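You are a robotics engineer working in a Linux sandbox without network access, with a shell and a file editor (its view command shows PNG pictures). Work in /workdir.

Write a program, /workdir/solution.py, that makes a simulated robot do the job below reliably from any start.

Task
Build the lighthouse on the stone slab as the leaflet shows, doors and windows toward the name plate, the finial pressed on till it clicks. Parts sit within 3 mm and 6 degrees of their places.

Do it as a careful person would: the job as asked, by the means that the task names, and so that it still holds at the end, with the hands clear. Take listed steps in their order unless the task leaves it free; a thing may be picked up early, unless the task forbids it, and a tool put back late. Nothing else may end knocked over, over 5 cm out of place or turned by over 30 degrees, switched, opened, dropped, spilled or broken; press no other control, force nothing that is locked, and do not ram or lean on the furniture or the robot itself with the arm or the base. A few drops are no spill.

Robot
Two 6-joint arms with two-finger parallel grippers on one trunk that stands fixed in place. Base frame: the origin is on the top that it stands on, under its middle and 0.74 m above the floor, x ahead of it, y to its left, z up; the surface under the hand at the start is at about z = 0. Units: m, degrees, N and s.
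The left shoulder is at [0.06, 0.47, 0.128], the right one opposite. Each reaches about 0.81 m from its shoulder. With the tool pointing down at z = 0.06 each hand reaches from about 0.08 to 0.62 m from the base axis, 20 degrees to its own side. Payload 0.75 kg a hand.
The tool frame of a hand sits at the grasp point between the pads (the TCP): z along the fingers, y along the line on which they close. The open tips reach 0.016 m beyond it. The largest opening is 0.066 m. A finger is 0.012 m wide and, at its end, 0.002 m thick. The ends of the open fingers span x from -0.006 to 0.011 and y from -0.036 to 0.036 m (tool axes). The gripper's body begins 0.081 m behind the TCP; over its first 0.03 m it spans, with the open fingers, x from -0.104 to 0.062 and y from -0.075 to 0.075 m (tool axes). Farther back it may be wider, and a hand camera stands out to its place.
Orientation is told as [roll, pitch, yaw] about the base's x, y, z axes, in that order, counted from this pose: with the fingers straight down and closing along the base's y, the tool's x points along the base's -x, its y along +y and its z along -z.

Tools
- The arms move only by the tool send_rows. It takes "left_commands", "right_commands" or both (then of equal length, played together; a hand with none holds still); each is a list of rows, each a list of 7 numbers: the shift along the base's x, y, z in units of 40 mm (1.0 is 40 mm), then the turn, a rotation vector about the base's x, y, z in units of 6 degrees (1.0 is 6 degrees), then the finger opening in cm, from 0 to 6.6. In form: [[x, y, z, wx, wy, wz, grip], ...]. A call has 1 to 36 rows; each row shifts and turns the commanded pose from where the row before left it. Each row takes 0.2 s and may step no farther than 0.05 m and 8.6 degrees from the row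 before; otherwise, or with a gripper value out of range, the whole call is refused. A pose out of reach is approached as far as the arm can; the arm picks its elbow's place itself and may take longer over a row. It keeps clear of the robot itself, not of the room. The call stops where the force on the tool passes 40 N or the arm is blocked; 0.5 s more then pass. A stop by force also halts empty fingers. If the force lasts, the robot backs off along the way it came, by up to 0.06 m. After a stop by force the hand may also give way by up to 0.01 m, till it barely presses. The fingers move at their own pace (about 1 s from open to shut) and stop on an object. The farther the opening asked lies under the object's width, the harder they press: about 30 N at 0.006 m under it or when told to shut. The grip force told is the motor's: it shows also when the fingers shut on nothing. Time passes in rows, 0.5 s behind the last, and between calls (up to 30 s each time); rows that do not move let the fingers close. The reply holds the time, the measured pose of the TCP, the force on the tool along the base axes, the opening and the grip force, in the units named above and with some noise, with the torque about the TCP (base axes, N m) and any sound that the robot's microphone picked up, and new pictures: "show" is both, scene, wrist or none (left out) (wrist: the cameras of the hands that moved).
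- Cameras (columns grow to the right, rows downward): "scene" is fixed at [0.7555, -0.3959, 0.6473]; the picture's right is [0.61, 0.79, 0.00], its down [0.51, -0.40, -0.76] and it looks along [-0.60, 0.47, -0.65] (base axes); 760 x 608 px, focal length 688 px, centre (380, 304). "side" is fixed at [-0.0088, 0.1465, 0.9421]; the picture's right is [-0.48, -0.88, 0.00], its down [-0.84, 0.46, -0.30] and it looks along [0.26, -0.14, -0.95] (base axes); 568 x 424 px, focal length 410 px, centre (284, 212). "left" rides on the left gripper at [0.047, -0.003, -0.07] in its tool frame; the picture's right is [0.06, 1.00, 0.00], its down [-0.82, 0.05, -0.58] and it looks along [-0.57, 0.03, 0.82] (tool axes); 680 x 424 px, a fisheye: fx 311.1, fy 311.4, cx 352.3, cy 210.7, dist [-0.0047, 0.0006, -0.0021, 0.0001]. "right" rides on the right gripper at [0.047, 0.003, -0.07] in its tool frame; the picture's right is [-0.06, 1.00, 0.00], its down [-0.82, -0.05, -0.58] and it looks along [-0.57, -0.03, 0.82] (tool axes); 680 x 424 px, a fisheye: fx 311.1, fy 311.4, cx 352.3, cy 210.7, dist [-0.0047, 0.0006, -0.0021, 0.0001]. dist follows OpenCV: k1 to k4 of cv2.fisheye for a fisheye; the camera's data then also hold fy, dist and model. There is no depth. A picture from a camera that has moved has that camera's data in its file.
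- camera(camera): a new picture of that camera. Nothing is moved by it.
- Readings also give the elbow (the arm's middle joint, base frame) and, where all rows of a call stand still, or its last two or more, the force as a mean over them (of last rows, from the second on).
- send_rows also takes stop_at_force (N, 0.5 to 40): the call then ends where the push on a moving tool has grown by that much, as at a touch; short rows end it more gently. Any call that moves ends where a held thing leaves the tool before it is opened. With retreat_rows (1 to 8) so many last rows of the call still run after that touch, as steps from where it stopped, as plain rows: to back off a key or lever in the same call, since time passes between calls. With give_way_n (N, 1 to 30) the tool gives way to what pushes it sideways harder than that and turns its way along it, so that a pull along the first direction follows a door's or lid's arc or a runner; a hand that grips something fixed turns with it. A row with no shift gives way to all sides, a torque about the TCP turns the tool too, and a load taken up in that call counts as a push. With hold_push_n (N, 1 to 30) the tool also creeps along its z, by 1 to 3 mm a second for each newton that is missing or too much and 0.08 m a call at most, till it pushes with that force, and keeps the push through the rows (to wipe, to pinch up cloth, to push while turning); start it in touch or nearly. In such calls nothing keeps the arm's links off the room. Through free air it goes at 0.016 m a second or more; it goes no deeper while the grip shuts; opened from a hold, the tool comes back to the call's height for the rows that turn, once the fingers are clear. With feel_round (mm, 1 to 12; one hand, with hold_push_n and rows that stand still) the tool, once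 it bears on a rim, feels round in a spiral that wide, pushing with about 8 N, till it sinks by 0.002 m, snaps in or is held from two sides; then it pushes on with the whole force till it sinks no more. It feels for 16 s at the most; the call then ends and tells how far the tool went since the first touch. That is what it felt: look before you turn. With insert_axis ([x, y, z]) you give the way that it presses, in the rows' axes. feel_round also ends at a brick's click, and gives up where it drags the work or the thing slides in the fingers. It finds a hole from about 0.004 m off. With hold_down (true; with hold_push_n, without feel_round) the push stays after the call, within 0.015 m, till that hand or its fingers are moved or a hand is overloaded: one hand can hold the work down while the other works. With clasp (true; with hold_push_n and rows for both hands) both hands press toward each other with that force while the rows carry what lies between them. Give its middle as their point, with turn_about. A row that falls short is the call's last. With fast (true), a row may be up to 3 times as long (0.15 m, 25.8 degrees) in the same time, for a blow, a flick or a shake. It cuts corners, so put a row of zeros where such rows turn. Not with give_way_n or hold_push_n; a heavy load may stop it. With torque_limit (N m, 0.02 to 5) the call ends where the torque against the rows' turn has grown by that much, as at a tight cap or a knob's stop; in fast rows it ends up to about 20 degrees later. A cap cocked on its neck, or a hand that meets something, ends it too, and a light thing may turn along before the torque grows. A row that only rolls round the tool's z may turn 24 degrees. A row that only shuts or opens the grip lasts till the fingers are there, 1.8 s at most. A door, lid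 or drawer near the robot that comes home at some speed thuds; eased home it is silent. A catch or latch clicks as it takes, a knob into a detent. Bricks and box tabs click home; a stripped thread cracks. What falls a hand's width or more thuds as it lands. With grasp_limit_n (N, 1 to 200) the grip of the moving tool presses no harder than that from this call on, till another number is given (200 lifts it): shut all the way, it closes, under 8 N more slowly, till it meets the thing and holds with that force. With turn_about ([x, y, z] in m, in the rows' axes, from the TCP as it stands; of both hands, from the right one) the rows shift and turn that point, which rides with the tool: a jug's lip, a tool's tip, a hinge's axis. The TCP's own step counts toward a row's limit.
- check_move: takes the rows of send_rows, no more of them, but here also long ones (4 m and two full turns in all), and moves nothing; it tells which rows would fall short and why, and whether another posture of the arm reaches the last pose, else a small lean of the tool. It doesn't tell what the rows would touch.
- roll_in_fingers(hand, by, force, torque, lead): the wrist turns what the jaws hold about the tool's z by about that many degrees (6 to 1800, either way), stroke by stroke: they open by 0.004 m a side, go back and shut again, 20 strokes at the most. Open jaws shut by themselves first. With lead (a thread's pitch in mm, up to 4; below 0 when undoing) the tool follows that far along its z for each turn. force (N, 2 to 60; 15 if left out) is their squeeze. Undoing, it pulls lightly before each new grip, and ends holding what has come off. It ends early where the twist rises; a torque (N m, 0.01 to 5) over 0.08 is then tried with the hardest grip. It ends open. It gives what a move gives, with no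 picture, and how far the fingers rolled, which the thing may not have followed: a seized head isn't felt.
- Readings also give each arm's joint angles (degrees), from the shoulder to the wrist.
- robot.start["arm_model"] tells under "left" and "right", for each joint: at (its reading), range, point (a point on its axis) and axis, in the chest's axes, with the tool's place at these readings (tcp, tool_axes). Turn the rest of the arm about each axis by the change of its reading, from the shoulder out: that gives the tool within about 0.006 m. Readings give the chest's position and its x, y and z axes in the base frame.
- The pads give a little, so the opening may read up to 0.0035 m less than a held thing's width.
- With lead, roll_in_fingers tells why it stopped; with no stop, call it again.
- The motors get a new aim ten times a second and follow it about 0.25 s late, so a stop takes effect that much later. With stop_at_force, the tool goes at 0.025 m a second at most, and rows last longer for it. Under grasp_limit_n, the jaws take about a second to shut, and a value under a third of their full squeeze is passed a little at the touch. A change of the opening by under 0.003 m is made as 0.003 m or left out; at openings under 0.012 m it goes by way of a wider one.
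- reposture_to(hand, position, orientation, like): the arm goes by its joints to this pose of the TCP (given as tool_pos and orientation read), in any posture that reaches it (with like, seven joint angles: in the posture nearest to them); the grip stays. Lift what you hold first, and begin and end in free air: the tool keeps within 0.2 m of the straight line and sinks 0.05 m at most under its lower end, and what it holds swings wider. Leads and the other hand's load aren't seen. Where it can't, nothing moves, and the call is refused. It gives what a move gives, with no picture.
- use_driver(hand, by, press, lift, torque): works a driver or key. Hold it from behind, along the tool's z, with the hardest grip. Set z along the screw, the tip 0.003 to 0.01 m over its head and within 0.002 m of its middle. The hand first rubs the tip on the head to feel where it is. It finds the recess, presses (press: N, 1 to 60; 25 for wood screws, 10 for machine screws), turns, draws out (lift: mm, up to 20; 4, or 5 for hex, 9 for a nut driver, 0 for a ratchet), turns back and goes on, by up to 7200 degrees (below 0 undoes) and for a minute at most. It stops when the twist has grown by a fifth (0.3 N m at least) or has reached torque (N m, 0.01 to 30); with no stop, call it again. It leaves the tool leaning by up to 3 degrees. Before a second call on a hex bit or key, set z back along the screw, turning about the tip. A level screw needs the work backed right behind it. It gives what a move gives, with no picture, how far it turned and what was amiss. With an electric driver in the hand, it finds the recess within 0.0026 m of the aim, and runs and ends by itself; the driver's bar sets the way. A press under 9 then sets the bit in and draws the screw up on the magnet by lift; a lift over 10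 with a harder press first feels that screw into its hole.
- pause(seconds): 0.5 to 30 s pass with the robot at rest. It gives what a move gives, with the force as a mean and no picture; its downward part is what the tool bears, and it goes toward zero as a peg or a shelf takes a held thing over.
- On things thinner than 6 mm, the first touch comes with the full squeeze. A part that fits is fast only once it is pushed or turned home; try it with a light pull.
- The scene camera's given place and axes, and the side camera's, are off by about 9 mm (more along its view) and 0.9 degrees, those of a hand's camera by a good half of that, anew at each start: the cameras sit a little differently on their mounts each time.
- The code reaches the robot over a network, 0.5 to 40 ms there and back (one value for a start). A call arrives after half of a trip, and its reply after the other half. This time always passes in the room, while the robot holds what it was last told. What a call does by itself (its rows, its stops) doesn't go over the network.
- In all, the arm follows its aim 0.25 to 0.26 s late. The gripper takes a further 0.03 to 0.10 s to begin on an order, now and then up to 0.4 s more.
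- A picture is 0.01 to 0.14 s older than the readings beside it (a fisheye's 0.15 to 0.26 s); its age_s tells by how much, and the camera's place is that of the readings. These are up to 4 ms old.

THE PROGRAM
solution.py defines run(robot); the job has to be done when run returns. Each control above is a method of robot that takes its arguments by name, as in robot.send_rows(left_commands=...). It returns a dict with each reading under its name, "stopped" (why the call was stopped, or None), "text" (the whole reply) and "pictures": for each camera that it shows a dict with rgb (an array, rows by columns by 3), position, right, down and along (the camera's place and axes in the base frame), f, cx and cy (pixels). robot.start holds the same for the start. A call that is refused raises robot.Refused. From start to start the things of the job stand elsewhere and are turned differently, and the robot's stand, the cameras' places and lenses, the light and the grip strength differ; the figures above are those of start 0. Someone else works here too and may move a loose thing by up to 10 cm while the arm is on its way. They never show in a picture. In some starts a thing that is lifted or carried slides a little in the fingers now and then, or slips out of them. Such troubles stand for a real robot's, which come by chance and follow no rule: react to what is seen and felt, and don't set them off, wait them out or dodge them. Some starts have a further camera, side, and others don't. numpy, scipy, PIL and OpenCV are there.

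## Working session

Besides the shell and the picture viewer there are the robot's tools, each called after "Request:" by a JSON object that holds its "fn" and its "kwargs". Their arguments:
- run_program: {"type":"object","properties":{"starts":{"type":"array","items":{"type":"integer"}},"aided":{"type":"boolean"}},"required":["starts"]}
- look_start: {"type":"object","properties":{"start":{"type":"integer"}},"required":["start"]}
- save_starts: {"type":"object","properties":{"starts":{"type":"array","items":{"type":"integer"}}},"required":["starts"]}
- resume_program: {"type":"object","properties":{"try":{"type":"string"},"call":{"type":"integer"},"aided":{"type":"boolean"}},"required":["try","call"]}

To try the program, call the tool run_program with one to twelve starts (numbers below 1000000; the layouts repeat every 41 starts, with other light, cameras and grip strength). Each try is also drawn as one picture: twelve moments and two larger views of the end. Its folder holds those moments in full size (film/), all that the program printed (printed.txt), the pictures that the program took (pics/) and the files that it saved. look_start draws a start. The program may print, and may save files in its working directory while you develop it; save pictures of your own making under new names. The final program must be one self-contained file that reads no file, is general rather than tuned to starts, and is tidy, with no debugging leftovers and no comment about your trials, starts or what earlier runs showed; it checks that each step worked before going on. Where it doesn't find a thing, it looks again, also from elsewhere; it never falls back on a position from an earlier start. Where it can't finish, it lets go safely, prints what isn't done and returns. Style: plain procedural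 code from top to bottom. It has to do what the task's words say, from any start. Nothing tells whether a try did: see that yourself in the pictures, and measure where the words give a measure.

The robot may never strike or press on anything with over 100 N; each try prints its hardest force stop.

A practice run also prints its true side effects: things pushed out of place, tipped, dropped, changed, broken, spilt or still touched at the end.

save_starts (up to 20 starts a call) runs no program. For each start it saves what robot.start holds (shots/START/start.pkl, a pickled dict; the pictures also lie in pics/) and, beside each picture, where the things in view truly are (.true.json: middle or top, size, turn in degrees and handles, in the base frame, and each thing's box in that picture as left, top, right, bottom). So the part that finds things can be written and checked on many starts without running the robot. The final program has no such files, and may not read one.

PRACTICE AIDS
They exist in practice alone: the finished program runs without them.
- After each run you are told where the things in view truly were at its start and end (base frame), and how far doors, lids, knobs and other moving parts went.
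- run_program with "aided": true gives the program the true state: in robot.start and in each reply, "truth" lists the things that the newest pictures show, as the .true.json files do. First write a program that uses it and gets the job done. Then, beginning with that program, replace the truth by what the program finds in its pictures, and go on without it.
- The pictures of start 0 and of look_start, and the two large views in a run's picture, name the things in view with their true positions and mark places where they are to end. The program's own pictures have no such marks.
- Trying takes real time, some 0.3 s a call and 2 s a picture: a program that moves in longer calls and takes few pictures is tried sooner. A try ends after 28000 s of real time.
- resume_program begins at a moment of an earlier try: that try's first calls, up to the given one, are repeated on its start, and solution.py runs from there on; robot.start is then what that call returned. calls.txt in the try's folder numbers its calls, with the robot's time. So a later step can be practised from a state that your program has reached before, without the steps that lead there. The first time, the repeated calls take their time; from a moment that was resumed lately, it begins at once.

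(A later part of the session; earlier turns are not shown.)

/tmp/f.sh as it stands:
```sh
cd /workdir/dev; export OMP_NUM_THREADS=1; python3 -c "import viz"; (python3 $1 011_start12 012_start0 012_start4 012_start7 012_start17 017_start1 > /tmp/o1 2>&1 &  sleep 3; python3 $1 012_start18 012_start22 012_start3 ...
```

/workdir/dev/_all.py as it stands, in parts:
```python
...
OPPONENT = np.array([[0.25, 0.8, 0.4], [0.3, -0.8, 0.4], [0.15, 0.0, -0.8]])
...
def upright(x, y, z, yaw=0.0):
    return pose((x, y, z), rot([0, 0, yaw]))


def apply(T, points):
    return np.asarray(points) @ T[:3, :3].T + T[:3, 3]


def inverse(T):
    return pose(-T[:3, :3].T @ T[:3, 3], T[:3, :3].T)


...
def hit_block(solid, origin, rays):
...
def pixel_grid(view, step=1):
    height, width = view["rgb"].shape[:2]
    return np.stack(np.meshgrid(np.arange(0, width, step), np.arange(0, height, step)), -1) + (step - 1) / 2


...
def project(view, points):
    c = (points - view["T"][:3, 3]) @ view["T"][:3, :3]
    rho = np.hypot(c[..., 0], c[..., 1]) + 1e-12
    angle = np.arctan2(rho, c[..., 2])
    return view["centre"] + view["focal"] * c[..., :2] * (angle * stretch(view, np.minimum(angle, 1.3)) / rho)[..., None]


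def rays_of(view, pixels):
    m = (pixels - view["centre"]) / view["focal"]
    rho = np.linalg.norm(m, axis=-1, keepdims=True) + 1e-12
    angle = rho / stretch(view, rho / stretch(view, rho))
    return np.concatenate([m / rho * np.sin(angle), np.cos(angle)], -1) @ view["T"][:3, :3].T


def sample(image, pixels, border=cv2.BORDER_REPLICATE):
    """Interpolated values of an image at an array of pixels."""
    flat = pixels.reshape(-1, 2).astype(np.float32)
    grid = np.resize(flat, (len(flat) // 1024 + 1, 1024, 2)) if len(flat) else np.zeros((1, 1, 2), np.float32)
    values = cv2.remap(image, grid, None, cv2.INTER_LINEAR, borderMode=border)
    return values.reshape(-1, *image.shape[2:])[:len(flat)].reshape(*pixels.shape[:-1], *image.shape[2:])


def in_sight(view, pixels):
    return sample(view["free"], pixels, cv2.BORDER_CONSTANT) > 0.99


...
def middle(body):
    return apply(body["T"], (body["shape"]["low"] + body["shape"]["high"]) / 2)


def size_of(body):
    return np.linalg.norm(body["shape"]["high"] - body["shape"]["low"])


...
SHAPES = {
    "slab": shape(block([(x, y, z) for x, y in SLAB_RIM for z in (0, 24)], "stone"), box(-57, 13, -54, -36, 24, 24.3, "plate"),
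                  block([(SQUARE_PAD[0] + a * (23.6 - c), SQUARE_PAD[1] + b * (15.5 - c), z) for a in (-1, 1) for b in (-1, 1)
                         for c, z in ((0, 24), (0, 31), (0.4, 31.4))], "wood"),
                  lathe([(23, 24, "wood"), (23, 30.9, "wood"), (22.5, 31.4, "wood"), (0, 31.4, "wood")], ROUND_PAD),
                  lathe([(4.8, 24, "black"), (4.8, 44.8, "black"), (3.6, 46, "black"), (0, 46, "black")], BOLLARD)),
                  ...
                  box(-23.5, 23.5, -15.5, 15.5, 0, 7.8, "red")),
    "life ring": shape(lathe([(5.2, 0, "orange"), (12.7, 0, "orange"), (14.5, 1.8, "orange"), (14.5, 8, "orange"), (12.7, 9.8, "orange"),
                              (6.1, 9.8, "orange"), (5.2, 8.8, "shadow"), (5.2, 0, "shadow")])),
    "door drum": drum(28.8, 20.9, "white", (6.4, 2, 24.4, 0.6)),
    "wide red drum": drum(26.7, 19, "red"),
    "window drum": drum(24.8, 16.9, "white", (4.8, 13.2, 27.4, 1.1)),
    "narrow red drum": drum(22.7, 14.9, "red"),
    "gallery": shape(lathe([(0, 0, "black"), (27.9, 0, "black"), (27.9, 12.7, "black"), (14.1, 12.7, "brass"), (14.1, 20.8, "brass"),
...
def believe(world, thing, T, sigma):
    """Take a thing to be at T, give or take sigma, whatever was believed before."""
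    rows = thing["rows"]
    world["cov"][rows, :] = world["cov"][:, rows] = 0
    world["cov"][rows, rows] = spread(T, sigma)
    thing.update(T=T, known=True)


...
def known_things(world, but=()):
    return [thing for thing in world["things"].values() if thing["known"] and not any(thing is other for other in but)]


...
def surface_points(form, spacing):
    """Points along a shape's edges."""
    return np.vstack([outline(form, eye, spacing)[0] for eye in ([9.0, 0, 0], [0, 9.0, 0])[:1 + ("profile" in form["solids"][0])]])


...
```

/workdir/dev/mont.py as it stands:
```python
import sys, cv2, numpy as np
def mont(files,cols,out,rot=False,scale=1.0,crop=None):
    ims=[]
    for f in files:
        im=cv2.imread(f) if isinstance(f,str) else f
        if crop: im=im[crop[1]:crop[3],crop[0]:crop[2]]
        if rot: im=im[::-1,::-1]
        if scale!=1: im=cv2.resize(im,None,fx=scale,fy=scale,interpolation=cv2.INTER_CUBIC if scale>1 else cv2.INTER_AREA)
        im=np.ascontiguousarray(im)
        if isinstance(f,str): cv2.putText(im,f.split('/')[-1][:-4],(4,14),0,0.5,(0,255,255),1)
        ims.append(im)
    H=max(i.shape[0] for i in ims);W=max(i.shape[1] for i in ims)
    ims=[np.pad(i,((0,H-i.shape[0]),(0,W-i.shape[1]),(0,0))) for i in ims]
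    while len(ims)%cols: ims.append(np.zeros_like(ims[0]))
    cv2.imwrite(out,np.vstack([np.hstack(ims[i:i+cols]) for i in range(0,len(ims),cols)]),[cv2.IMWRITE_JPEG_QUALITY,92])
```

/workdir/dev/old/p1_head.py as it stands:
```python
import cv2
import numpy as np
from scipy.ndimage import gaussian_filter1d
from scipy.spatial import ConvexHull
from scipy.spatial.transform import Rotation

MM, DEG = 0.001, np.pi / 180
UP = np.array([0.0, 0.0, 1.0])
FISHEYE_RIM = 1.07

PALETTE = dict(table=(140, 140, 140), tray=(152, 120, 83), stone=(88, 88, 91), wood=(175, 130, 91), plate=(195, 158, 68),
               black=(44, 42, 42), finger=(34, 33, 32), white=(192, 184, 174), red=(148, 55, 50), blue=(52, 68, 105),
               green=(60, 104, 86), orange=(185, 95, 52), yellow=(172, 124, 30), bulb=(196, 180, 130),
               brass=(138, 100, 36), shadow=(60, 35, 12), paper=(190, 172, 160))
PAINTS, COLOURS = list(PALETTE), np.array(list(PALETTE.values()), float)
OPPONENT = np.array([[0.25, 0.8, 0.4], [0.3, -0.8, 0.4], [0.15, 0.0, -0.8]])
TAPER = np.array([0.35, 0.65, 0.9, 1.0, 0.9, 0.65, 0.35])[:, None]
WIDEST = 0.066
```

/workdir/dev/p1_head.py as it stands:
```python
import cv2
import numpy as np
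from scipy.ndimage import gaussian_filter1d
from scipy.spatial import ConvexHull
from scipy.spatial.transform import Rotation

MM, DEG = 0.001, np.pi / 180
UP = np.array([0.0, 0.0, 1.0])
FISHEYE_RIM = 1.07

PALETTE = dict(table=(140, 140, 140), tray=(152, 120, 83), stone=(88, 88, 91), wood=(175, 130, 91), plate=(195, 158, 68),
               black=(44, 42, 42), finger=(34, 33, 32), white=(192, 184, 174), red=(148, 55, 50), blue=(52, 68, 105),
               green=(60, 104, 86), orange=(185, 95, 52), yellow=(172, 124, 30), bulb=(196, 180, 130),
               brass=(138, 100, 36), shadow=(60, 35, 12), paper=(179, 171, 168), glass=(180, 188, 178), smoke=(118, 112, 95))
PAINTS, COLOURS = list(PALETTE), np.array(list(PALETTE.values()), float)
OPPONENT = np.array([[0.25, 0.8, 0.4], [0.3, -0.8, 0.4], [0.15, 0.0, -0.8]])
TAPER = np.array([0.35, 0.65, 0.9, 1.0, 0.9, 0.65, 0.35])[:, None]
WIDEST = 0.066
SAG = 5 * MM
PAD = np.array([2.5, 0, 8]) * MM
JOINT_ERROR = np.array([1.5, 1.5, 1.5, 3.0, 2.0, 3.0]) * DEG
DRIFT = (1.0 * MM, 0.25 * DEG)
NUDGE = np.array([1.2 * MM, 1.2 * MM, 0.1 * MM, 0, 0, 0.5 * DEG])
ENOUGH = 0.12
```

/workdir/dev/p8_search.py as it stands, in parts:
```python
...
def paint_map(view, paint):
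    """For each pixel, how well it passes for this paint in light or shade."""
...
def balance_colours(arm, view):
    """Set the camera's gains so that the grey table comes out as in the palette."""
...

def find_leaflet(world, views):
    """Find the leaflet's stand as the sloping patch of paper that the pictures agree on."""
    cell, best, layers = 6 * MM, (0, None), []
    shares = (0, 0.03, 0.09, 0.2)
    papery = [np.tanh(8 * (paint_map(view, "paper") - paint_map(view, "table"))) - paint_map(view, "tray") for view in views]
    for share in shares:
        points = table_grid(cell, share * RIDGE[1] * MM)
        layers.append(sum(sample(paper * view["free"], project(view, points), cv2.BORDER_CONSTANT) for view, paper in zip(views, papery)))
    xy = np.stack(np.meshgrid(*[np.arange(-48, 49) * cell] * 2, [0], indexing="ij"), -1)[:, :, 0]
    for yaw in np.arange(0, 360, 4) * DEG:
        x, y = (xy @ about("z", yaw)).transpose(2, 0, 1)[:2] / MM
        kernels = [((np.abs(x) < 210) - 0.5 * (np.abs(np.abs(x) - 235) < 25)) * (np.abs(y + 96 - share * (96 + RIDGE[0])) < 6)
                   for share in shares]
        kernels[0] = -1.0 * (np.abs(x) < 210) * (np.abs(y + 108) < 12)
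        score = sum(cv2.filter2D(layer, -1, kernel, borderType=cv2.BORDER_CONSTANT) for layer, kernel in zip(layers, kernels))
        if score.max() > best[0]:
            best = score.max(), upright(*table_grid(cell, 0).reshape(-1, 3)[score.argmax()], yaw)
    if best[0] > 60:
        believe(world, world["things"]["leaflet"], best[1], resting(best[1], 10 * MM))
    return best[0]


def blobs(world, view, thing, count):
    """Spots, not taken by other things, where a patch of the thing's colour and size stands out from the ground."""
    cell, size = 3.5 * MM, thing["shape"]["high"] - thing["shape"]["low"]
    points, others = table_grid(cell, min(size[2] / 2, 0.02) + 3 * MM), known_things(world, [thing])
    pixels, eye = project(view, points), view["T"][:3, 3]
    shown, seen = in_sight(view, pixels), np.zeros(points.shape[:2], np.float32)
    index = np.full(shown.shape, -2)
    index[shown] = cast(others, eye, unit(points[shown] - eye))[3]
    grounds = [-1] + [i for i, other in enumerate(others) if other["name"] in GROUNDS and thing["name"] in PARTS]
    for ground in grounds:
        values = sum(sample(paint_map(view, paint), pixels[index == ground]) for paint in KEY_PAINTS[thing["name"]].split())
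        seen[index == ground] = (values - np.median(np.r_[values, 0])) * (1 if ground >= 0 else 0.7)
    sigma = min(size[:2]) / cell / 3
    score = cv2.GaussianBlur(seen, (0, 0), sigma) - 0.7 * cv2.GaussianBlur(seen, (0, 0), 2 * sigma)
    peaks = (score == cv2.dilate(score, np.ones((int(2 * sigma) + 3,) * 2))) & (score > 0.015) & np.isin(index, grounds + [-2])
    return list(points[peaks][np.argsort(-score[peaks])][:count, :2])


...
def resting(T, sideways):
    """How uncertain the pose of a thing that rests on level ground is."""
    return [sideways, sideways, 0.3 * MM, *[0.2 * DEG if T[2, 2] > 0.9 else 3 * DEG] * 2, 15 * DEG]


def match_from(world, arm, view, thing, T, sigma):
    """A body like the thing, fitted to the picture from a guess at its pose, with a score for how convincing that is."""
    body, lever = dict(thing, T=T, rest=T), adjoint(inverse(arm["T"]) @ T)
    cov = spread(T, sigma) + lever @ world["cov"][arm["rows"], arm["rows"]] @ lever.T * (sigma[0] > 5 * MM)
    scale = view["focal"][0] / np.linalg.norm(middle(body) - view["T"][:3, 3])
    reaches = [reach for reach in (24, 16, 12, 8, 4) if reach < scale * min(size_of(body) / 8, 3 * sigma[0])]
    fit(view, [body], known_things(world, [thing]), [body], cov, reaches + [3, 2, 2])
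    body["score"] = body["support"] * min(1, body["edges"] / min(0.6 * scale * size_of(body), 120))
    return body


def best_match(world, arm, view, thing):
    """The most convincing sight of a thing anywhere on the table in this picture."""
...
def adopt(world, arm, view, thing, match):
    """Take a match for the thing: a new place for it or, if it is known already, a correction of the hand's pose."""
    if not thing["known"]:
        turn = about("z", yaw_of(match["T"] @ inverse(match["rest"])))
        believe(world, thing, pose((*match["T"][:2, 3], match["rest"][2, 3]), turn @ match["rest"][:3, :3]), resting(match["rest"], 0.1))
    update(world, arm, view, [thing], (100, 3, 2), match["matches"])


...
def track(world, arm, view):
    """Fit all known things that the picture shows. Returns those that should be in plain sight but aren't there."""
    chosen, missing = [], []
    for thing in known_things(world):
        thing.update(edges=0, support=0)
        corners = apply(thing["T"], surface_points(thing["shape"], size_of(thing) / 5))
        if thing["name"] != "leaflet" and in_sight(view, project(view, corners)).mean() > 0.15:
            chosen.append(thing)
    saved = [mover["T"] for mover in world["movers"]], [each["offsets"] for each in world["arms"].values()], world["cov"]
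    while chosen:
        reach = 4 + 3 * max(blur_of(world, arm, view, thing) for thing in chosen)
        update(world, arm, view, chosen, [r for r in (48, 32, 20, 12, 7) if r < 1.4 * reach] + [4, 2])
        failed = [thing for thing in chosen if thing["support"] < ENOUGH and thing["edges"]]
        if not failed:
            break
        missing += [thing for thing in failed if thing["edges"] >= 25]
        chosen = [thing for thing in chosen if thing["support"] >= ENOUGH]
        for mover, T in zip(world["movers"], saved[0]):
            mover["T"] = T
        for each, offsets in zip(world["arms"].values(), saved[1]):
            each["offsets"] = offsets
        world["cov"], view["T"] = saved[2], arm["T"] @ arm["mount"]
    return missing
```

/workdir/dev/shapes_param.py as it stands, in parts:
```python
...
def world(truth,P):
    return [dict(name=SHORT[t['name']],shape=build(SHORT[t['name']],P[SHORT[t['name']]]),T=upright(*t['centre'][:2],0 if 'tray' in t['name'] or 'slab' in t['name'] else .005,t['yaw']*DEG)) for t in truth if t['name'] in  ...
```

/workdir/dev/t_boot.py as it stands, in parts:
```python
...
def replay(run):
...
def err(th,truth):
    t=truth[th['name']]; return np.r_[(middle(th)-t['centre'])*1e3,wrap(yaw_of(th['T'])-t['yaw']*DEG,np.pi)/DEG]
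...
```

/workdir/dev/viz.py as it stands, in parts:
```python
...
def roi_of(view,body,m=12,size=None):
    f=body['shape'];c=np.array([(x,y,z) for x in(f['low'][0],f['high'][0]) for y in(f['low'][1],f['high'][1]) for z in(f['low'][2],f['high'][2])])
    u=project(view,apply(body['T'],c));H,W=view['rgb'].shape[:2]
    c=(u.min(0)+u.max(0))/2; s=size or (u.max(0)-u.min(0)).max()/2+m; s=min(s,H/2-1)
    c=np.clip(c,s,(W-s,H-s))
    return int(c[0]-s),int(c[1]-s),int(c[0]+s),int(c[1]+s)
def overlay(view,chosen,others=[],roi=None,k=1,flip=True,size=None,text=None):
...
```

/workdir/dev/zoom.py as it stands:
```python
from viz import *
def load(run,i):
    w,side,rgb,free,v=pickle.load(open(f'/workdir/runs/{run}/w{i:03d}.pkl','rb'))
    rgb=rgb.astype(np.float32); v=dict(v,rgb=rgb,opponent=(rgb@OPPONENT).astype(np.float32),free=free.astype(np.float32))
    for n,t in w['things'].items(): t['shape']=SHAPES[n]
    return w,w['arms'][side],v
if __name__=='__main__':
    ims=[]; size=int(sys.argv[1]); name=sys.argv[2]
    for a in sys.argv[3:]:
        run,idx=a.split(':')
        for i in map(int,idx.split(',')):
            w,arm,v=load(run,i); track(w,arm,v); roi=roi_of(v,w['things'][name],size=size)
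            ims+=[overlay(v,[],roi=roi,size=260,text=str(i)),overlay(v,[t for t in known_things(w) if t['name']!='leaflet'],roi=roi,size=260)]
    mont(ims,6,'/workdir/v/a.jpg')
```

```bash
cd /workdir/dev; export OMP_NUM_THREADS=1; python3 - <<'E'
import re
s=open('p8_search.py').read()
a=s.index('def find_leaflet'); b=s.index('def blobs')
s=s[:a]+'''def find_leaflet(world, views):
    """Place the leaflet's stand where it covers the most paper, and the least table, in these pictures."""
    leaflet, samples = world["things"]["leaflet"], []
    for view in views:
        papery = np.tanh(8 * (paint_map(view, "paper") - paint_map(view, "table"))) - paint_map(view, "tray")
        pixels = pixel_grid(view, 10)
        pixels = pixels[in_sight(view, pixels)]
        samples.append((view["T"][:3, 3], rays_of(view, pixels), sample(cv2.blur(papery, (9, 9)), pixels)))

    def uncovered(place):
        back, stand = inverse(upright(*place[:2], 0, place[2])), leaflet["shape"]["solids"][0]
        return -sum(papery[hit_block(stand, apply(back, eye), rays @ back[:3, :3].T)[0] < 9].sum() for eye, rays, papery in samples)

    best = min((differential_evolution(uncovered, [(0, 0.8), (-0.6, 0.6), (yaw - 1, yaw + 1)], popsize=10, seed=0, polish=False, tol=0.003)
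                for yaw in np.arange(0, 360, 90) * DEG), key=lambda result: result.fun)
    if -best.fun > 100:
        T = upright(*best.x[:2], 0, best.x[2])
        believe(world, leaflet, T, resting(T, 10 * MM))


'''+s[b:]
s=s.replace('''    body["score"] = body["support"] * min(1, body["edges"] / min(0.6 * scale * size_of(body), 120))''','''    body["score"] = body["support"] * min(1, body["edges"] / min(0.6 * scale * size_of(body), 120)) * min(1, share_in_sight(view, body) / 0.7)''')
s=s.replace('''def match_from(''','''def share_in_sight(view, body):
    return in_sight(view, project(view, apply(body["T"], surface_points(body["shape"], size_of(body) / 5)))).mean()


def match_from(''')
s=s.replace('''        corners = apply(thing["T"], surface_points(thing["shape"], size_of(thing) / 5))
        if thing["name"] != "leaflet" and in_sight(view, project(view, corners)).mean() > 0.15:''','''        if thing["name"] != "leaflet" and share_in_sight(view, thing) > 0.15:''')
open('p8_search.py','w').write(s)
s=open('p1_head.py').read().replace('from scipy.spatial import ConvexHull','from scipy.optimize import differential_evolution\nfrom scipy.spatial import ConvexHull'); open('p1_head.py','w').write(s)
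E
cat > t_hard.py <<'E'
from t_boot import *
EASY=['roof','wide red drum','narrow red drum','door drum','window drum','gallery','dome','cottage','life ring']; HARD=['lamp','finial','lantern']
for run in sys.argv[1:]:
    if run.startswith('017'): continue
    out={n:'' for n in HARD}; keep=[]
    for i,(w,a,v,truth) in enumerate(replay(run)):
        T=w['things']
        if i<2:
            balance_colours(a,v)
            for n in('slab',a['side']+' tray'): adopt(w,a,v,T[n],best_match(w,a,v,T[n]))
        else:
            t=truth['leaflet']; believe(w,T['leaflet'],upright(*t['centre'][:2],0,t['yaw']*DEG),[.01]*6); track(w,a,v)
        for n in EASY:
            if not T[n]['known']:
                m=best_match(w,a,v,T[n])
                if m['score']>.4: adopt(w,a,v,T[n],m)
        for n in HARD:
            m=best_match(w,a,v,T[n]); e=np.hypot(*(middle(m)-truth[n]['centre'])[:2])*1e3 if m['score'] else 99
            vis=in_sight(v,project(v,np.array([truth[n]['centre']])))[0]
            on=[k for k in HARD if m['score'] and np.hypot(*(middle(m)-truth[k]['centre'])[:2])<.02]
            tag='+' if e<12 else ('x'+(on[0][:3] if on else '   '))
            if n=='finial' and e<12 and (m['T'][2,2]>.7)!=(truth[n]['tilt']<45): tag='~'
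            out[n]+=f" {'v' if vis else ' '}{m['score']*100:2.0f}{tag:4s}|"
        keep.append(pickle.dumps(({k:x for k,x in w.items() if k!='robot'},a['side'],v['rgb'].round().clip(0,255).astype(np.uint8),v['free']>0,{k:v[k] for k in('T','dist','focal','centre')},truth)))
    pickle.dump(keep,open(f'/tmp/H_{run}.pkl','wb'))
    print(run,[n for n in EASY if not T[n]['known'] or np.abs(err(T[n],truth)[:2]).max()>12])
    for n in HARD: print(f'  {n:8s}',out[n],flush=True)
E
time bash /tmp/f.sh t_hard.py
```

```text
011_start12 []
  lamp      v11x   |  21x   | v37+   | v45+   | v40+   |  53x   |  10x   |   9x   |  21x   |  12x   |
  finial    v19x   |  49x   | v32+   | v43+   | v39+   |  16x   |  28x   |  27x   |  34x   |  28x   |
  lantern   v22x   |  19x   | v18x   | v28+   | v12+   |  14x   |  26x   |   7x   |  25x   |  19x   |
012_start0 []
  lamp       20x   | v29x   |   3x   |   4x   |  31x   | v 8x   | v42xlam| v48xlam| v36+   |   9x   |
  finial    v38+   | v58x   |  25x   |  21x   |  23x   | v28+   | v48+   | v48+   |  20x   | v50+   |
  lantern    20x   | v24x   |  13x   |   9x   |   9x   | v43+   | v14x   | v26xlan| v22xlan|  13x   |
012_start4 []
  lamp       21x   | v29x   |   8x   |   7x   |  18x   | v14x   | v34+   | v52+   | v29+   |  13x   |
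  finial    v39x   | v43+   |  23x   |  28x   |  26x   | v33xlam|  33+   | v40+   | v32x   |  26+   |
  lantern    30x   | v17x   |  10x   |  10x   |   9x   | v41+   | v14x   | v27+   | v20+   |  12x   |
012_start7 []
  lamp       22x   | v29x   |  14x   |   9x   |   7x   | v19x   | v43+   | v53+   | v29+   |   7x   |
  finial    v29x   | v57x   |  22x   |  25x   |  26x   | v32+   | v45+   | v48+   |  47+   | v35+   |
  lantern    16x   | v15x   |  10x   |   8x   |   8x   | v44xlan|  20x   | v30+   | v25+   |  10x   |
012_start17 []
  lamp      v26+   | v38+   |   5x   |   3x   |   7x   | v43xlam| v40+   | v36+   | v41+   | v36+   |
  finial     42x   | v48x   |  40x   |  33x   |  30x   |  25x   | v43+   | v39+   | v28+   |  19xlam|
  lantern    25x   | v14x   |  11x   |  10x   |   9x   | v42xlan|  10+   | v29+   | v23+   |   9x   |
012_start18 []
  lamp       18x   | v27x   |  13x   |  10x   |  30x   | v12x   | v39+   | v55+   | v32+   | v 8x   |
  finial     60x   | v59x   |  18x   |  30x   |  24x   | v37xlam| v34+   | v42+   | v45+   |  28xlam|
  lantern    20x   | v18x   |  10x   |  11x   |  17x   | v39xlan| v17+   | v27+   | v16+   |  11x   |
012_start22 []
  lamp       20x   | v29x   |   5x   |   8x   |   7x   | v13x   | v41+   | v46+   | v25+   |   6x   |
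  finial     47x   | v62x   |  40x   |  27x   |  26x   | v41~   | v36~   | v45+   | v35+   |  35~   |
  lantern    26x   | v17x   |  10x   |  10x   |   8x   | v39+   |  20x   | v26+   | v27+   |  11x   |
012_start34 []
  lamp      v18x   | v37+   |   5x   |  10x   |  27x   | v46+   | v40+   | v44+   | v42+   | v34+   |
  finial     42xlam| v57x   |  37x   |  27x   |  23x   | v50~   | v48+   | v44+   | v39+   |  29x   |
  lantern    25x   | v24x   |   9x   |   7x   |  13x   | v45+   | v19+   | v28+   | v10x   |  12x   |
012_start39 []
  lamp      v20+   | v38+   |   7x   |   5x   |  14x   | v33+   | v38+   | v30+   |   9x   | v38+   |
  finial    v36+   | v60x   |  21x   |  31x   |  27x   | v23x   | v49+   | v43+   |  23xlam| v38+   |
  lantern    27x   | v22x   |  12x   |   8x   |  11x   | v49+   | v13+   | v28+   | v20+   |  15x   |
real	2m36.433s
user	4m36.347s
sys	0m3.137s
```

```bash
cd /workdir/dev; export OMP_NUM_THREADS=1; cat > hz.py <<'E'
from viz import *
def H(run,i):
    w,side,rgb,free,v,truth=pickle.loads(pickle.load(open(f'/tmp/H_{run}.pkl','rb'))[i])
    rgb=rgb.astype(np.float32); v=dict(v,rgb=rgb,opponent=(rgb@OPPONENT).astype(np.float32),free=free.astype(np.float32))
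    for n,t in w['things'].items(): t['shape']=SHAPES[n]
    return w,w['arms'][side],v,truth
RUNS='011_start12 012_start0 012_start4 012_start7 012_start17 012_start18 012_start22 012_start34 012_start39'.split()
if __name__=='__main__':
    ims=[]
    for spec in sys.argv[1:]:
        s,n,idx=spec.split(':'); run=[r for r in RUNS if r.endswith('t'+s)][0]
        for i in map(int,idx.split(',')):
            w,a,v,truth=H(run,i); m=best_match(w,a,v,w['things'][n]); roi=roi_of(v,m,m=14)
            ims+=[overlay(v,[],roi=roi,size=150,text=f'{s} {i} {m["score"]:.2f}'),overlay(v,[m],known_things(w),roi=roi,size=150,text=f'{m["edges"]} {n}')]
    mont(ims,10,'/workdir/v/a.jpg')
E
python3 hz.py 12:lamp:5,3 0:lamp:1,6,7 17:lamp:5 0:finial:1,0,5,9 18:finial:0,1 17:finial:2,3 22:finial:5,6,7 34:finial:5,8 0:lantern:5,7,8 7:lantern:5,0 17:lantern:5,6,7 12:lantern:2,3,4 39:lantern:5,6 22:lamp:5 0:lamp:5 18:lamp:5
```

```text
(no output)
```

View /workdir/v/a.jpg

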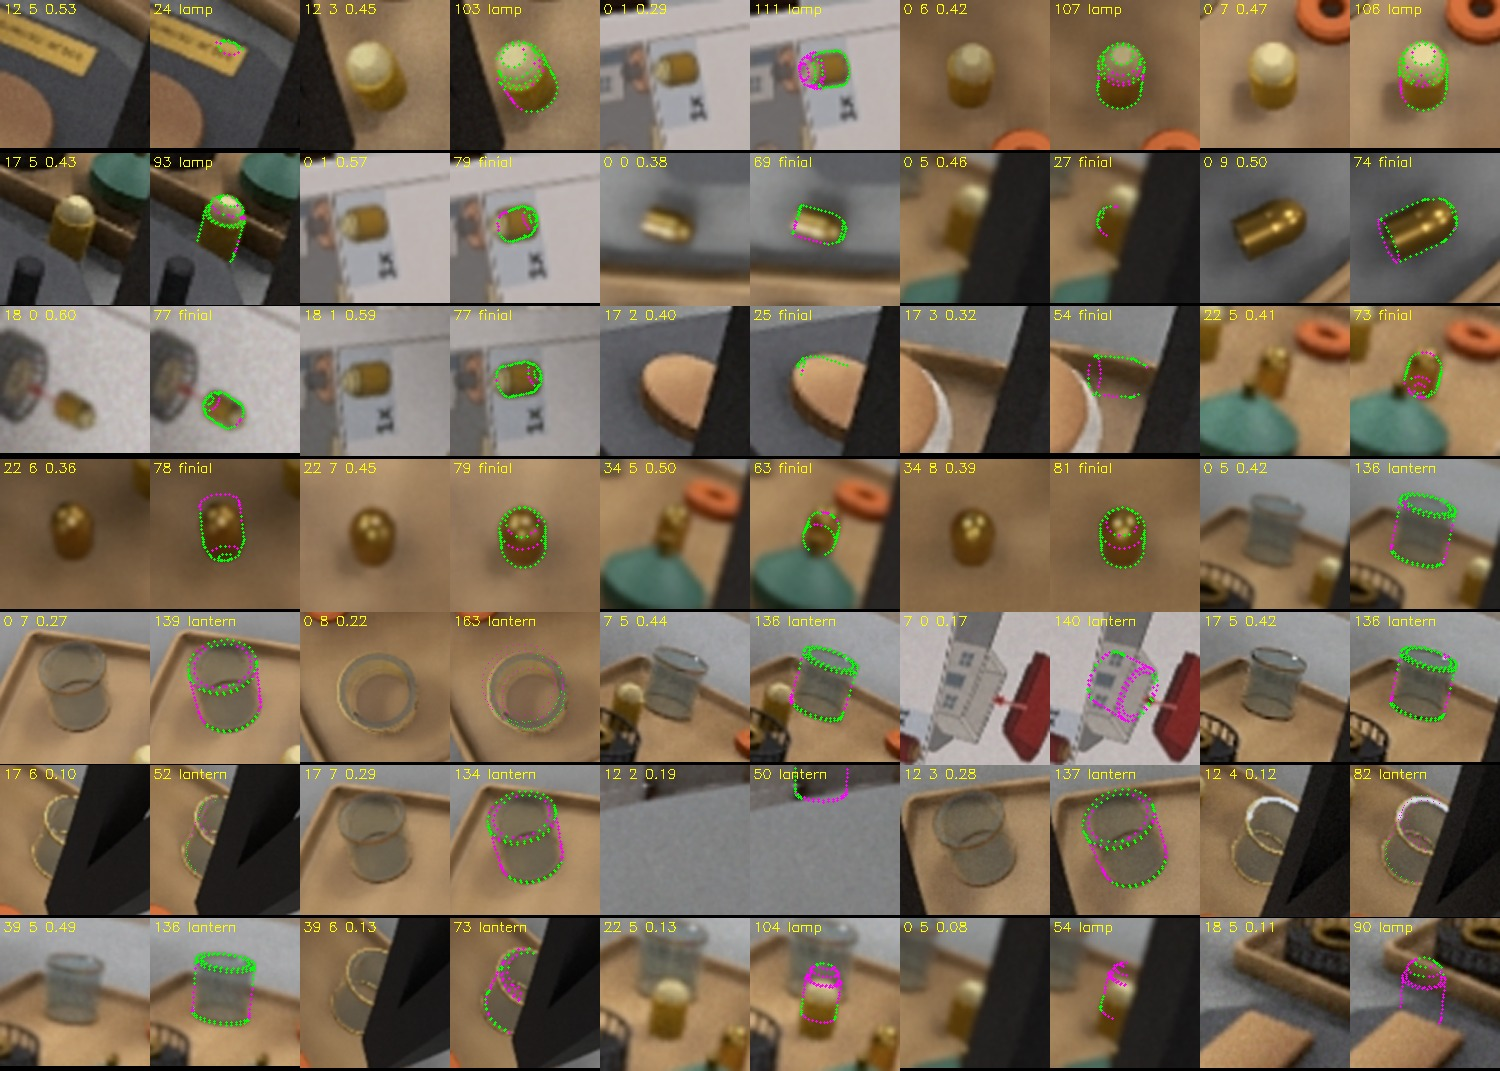

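```bash
cd /workdir/dev; export OMP_NUM_THREADS=1; grep -A1 -E "set_fingers lantern" ../runs/017_start1/log.txt | head -3; cat > /tmp/k.py <<'E'
import sys; sys.path.insert(0,'/workdir/dev')
from hz import *
from t_boot import err
import zoom
ims=[]
for run,i in (('012_start0',6),('012_start0',7),('012_start7',5),('012_start17',5),('012_start22',7)):
    w,a,v,truth=H(run,i); print(run,i,{n:err(t,truth)[:3] for n,t in w['things'].items() if t['known'] and n in('slab','right tray','dome','gallery','life ring')})
print(truth['lantern'])
for run,i in (('012_start0',7),('012_start17',7),('011_start12',3),('012_start22',8),('012_start34',7),('012_start7',8)):
    w,a,v,truth=H(run,i); m=best_match(w,a,v,w['things']['lantern']); roi=roi_of(v,m,m=4); ims.append(overlay(v,[],roi=roi,size=300))
for i in (72,73,74,75,76,77,78,79,80):
    w,a,v=zoom.load('017_start1',i); roi=roi_of(v,w['things']['lantern'],m=0); ims.append(overlay(v,[],roi=roi,size=300,text=str(i)))
mont(ims,5,'/workdir/v/a.jpg')
E
python3 /tmp/k.py
```

```text
  set_fingers lantern => dict w34.0 q[ 56.  28. 105. -49.  56. 121.] 0.0s
  V76 t547 c427 hand[-0.  -0.   0.1 -0.  -0.  -0. ] part[-0.1 -0.1 -0.2  0.1  0.3 -0. ] 0.35/572 base 0.00/0 err[-0.8 -2.6 -0.2] tilt1  0.2s
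--
012_start0 6 {'slab': array([-3.8, -6.1, -0.5]), 'right tray': array([-11.8,  -6. ,  -1. ]), 'life ring': array([-13.6,  -7.2,  -0.2]), 'gallery': array([-7.9, -7.6, -4.8]), 'dome': array([-8.3, -5.5, -4.8])}
012_start0 7 {'slab': array([-4.1, -4.7, -0.4]), 'right tray': array([-11.4,  -4.4,  -1. ]), 'life ring': array([-13.1,  -5.5,  -0.3]), 'gallery': array([-7.9, -6.3, -4.7]), 'dome': array([-8.5, -4.6, -4.7])}
012_start7 5 {'slab': array([-10.6,  -9.2,   0.1]), 'right tray': array([-14.5,  -9.1,  -0.6]), 'life ring': array([-15.2,  -9.3,  -0.1]), 'gallery': array([-13.4,  -9.9,  -0.7]), 'dome': array([-13.1, -13.6,  -5.2])}
012_start17 5 {'slab': array([ 9.2,  6. , -0.1]), 'right tray': array([11.4,  5.3, -0.6]), 'life ring': array([12.2,  5.2, -0.1]), 'gallery': array([13.6,  1.5, -5.4]), 'dome': array([12.8, -1.3, -5.3])}
012_start22 7 {'slab': array([3.5, 1.9, 0. ]), 'right tray': array([ 4.4,  1.3, -0.7]), 'life ring': array([ 4.8,  1.1, -0.1]), 'gallery': array([ 4.5,  1.8, -0.7]), 'dome': array([ 4.9, -0.4, -4.8])}
{'name': 'clear lantern', 'centre': [0.395, -0.23, 0.023], 'size': [0.035, 0.035, 0.036], 'yaw': -90.0, 'tilt': 0, 'foot_top_z': [0.005, 0.041]}
```

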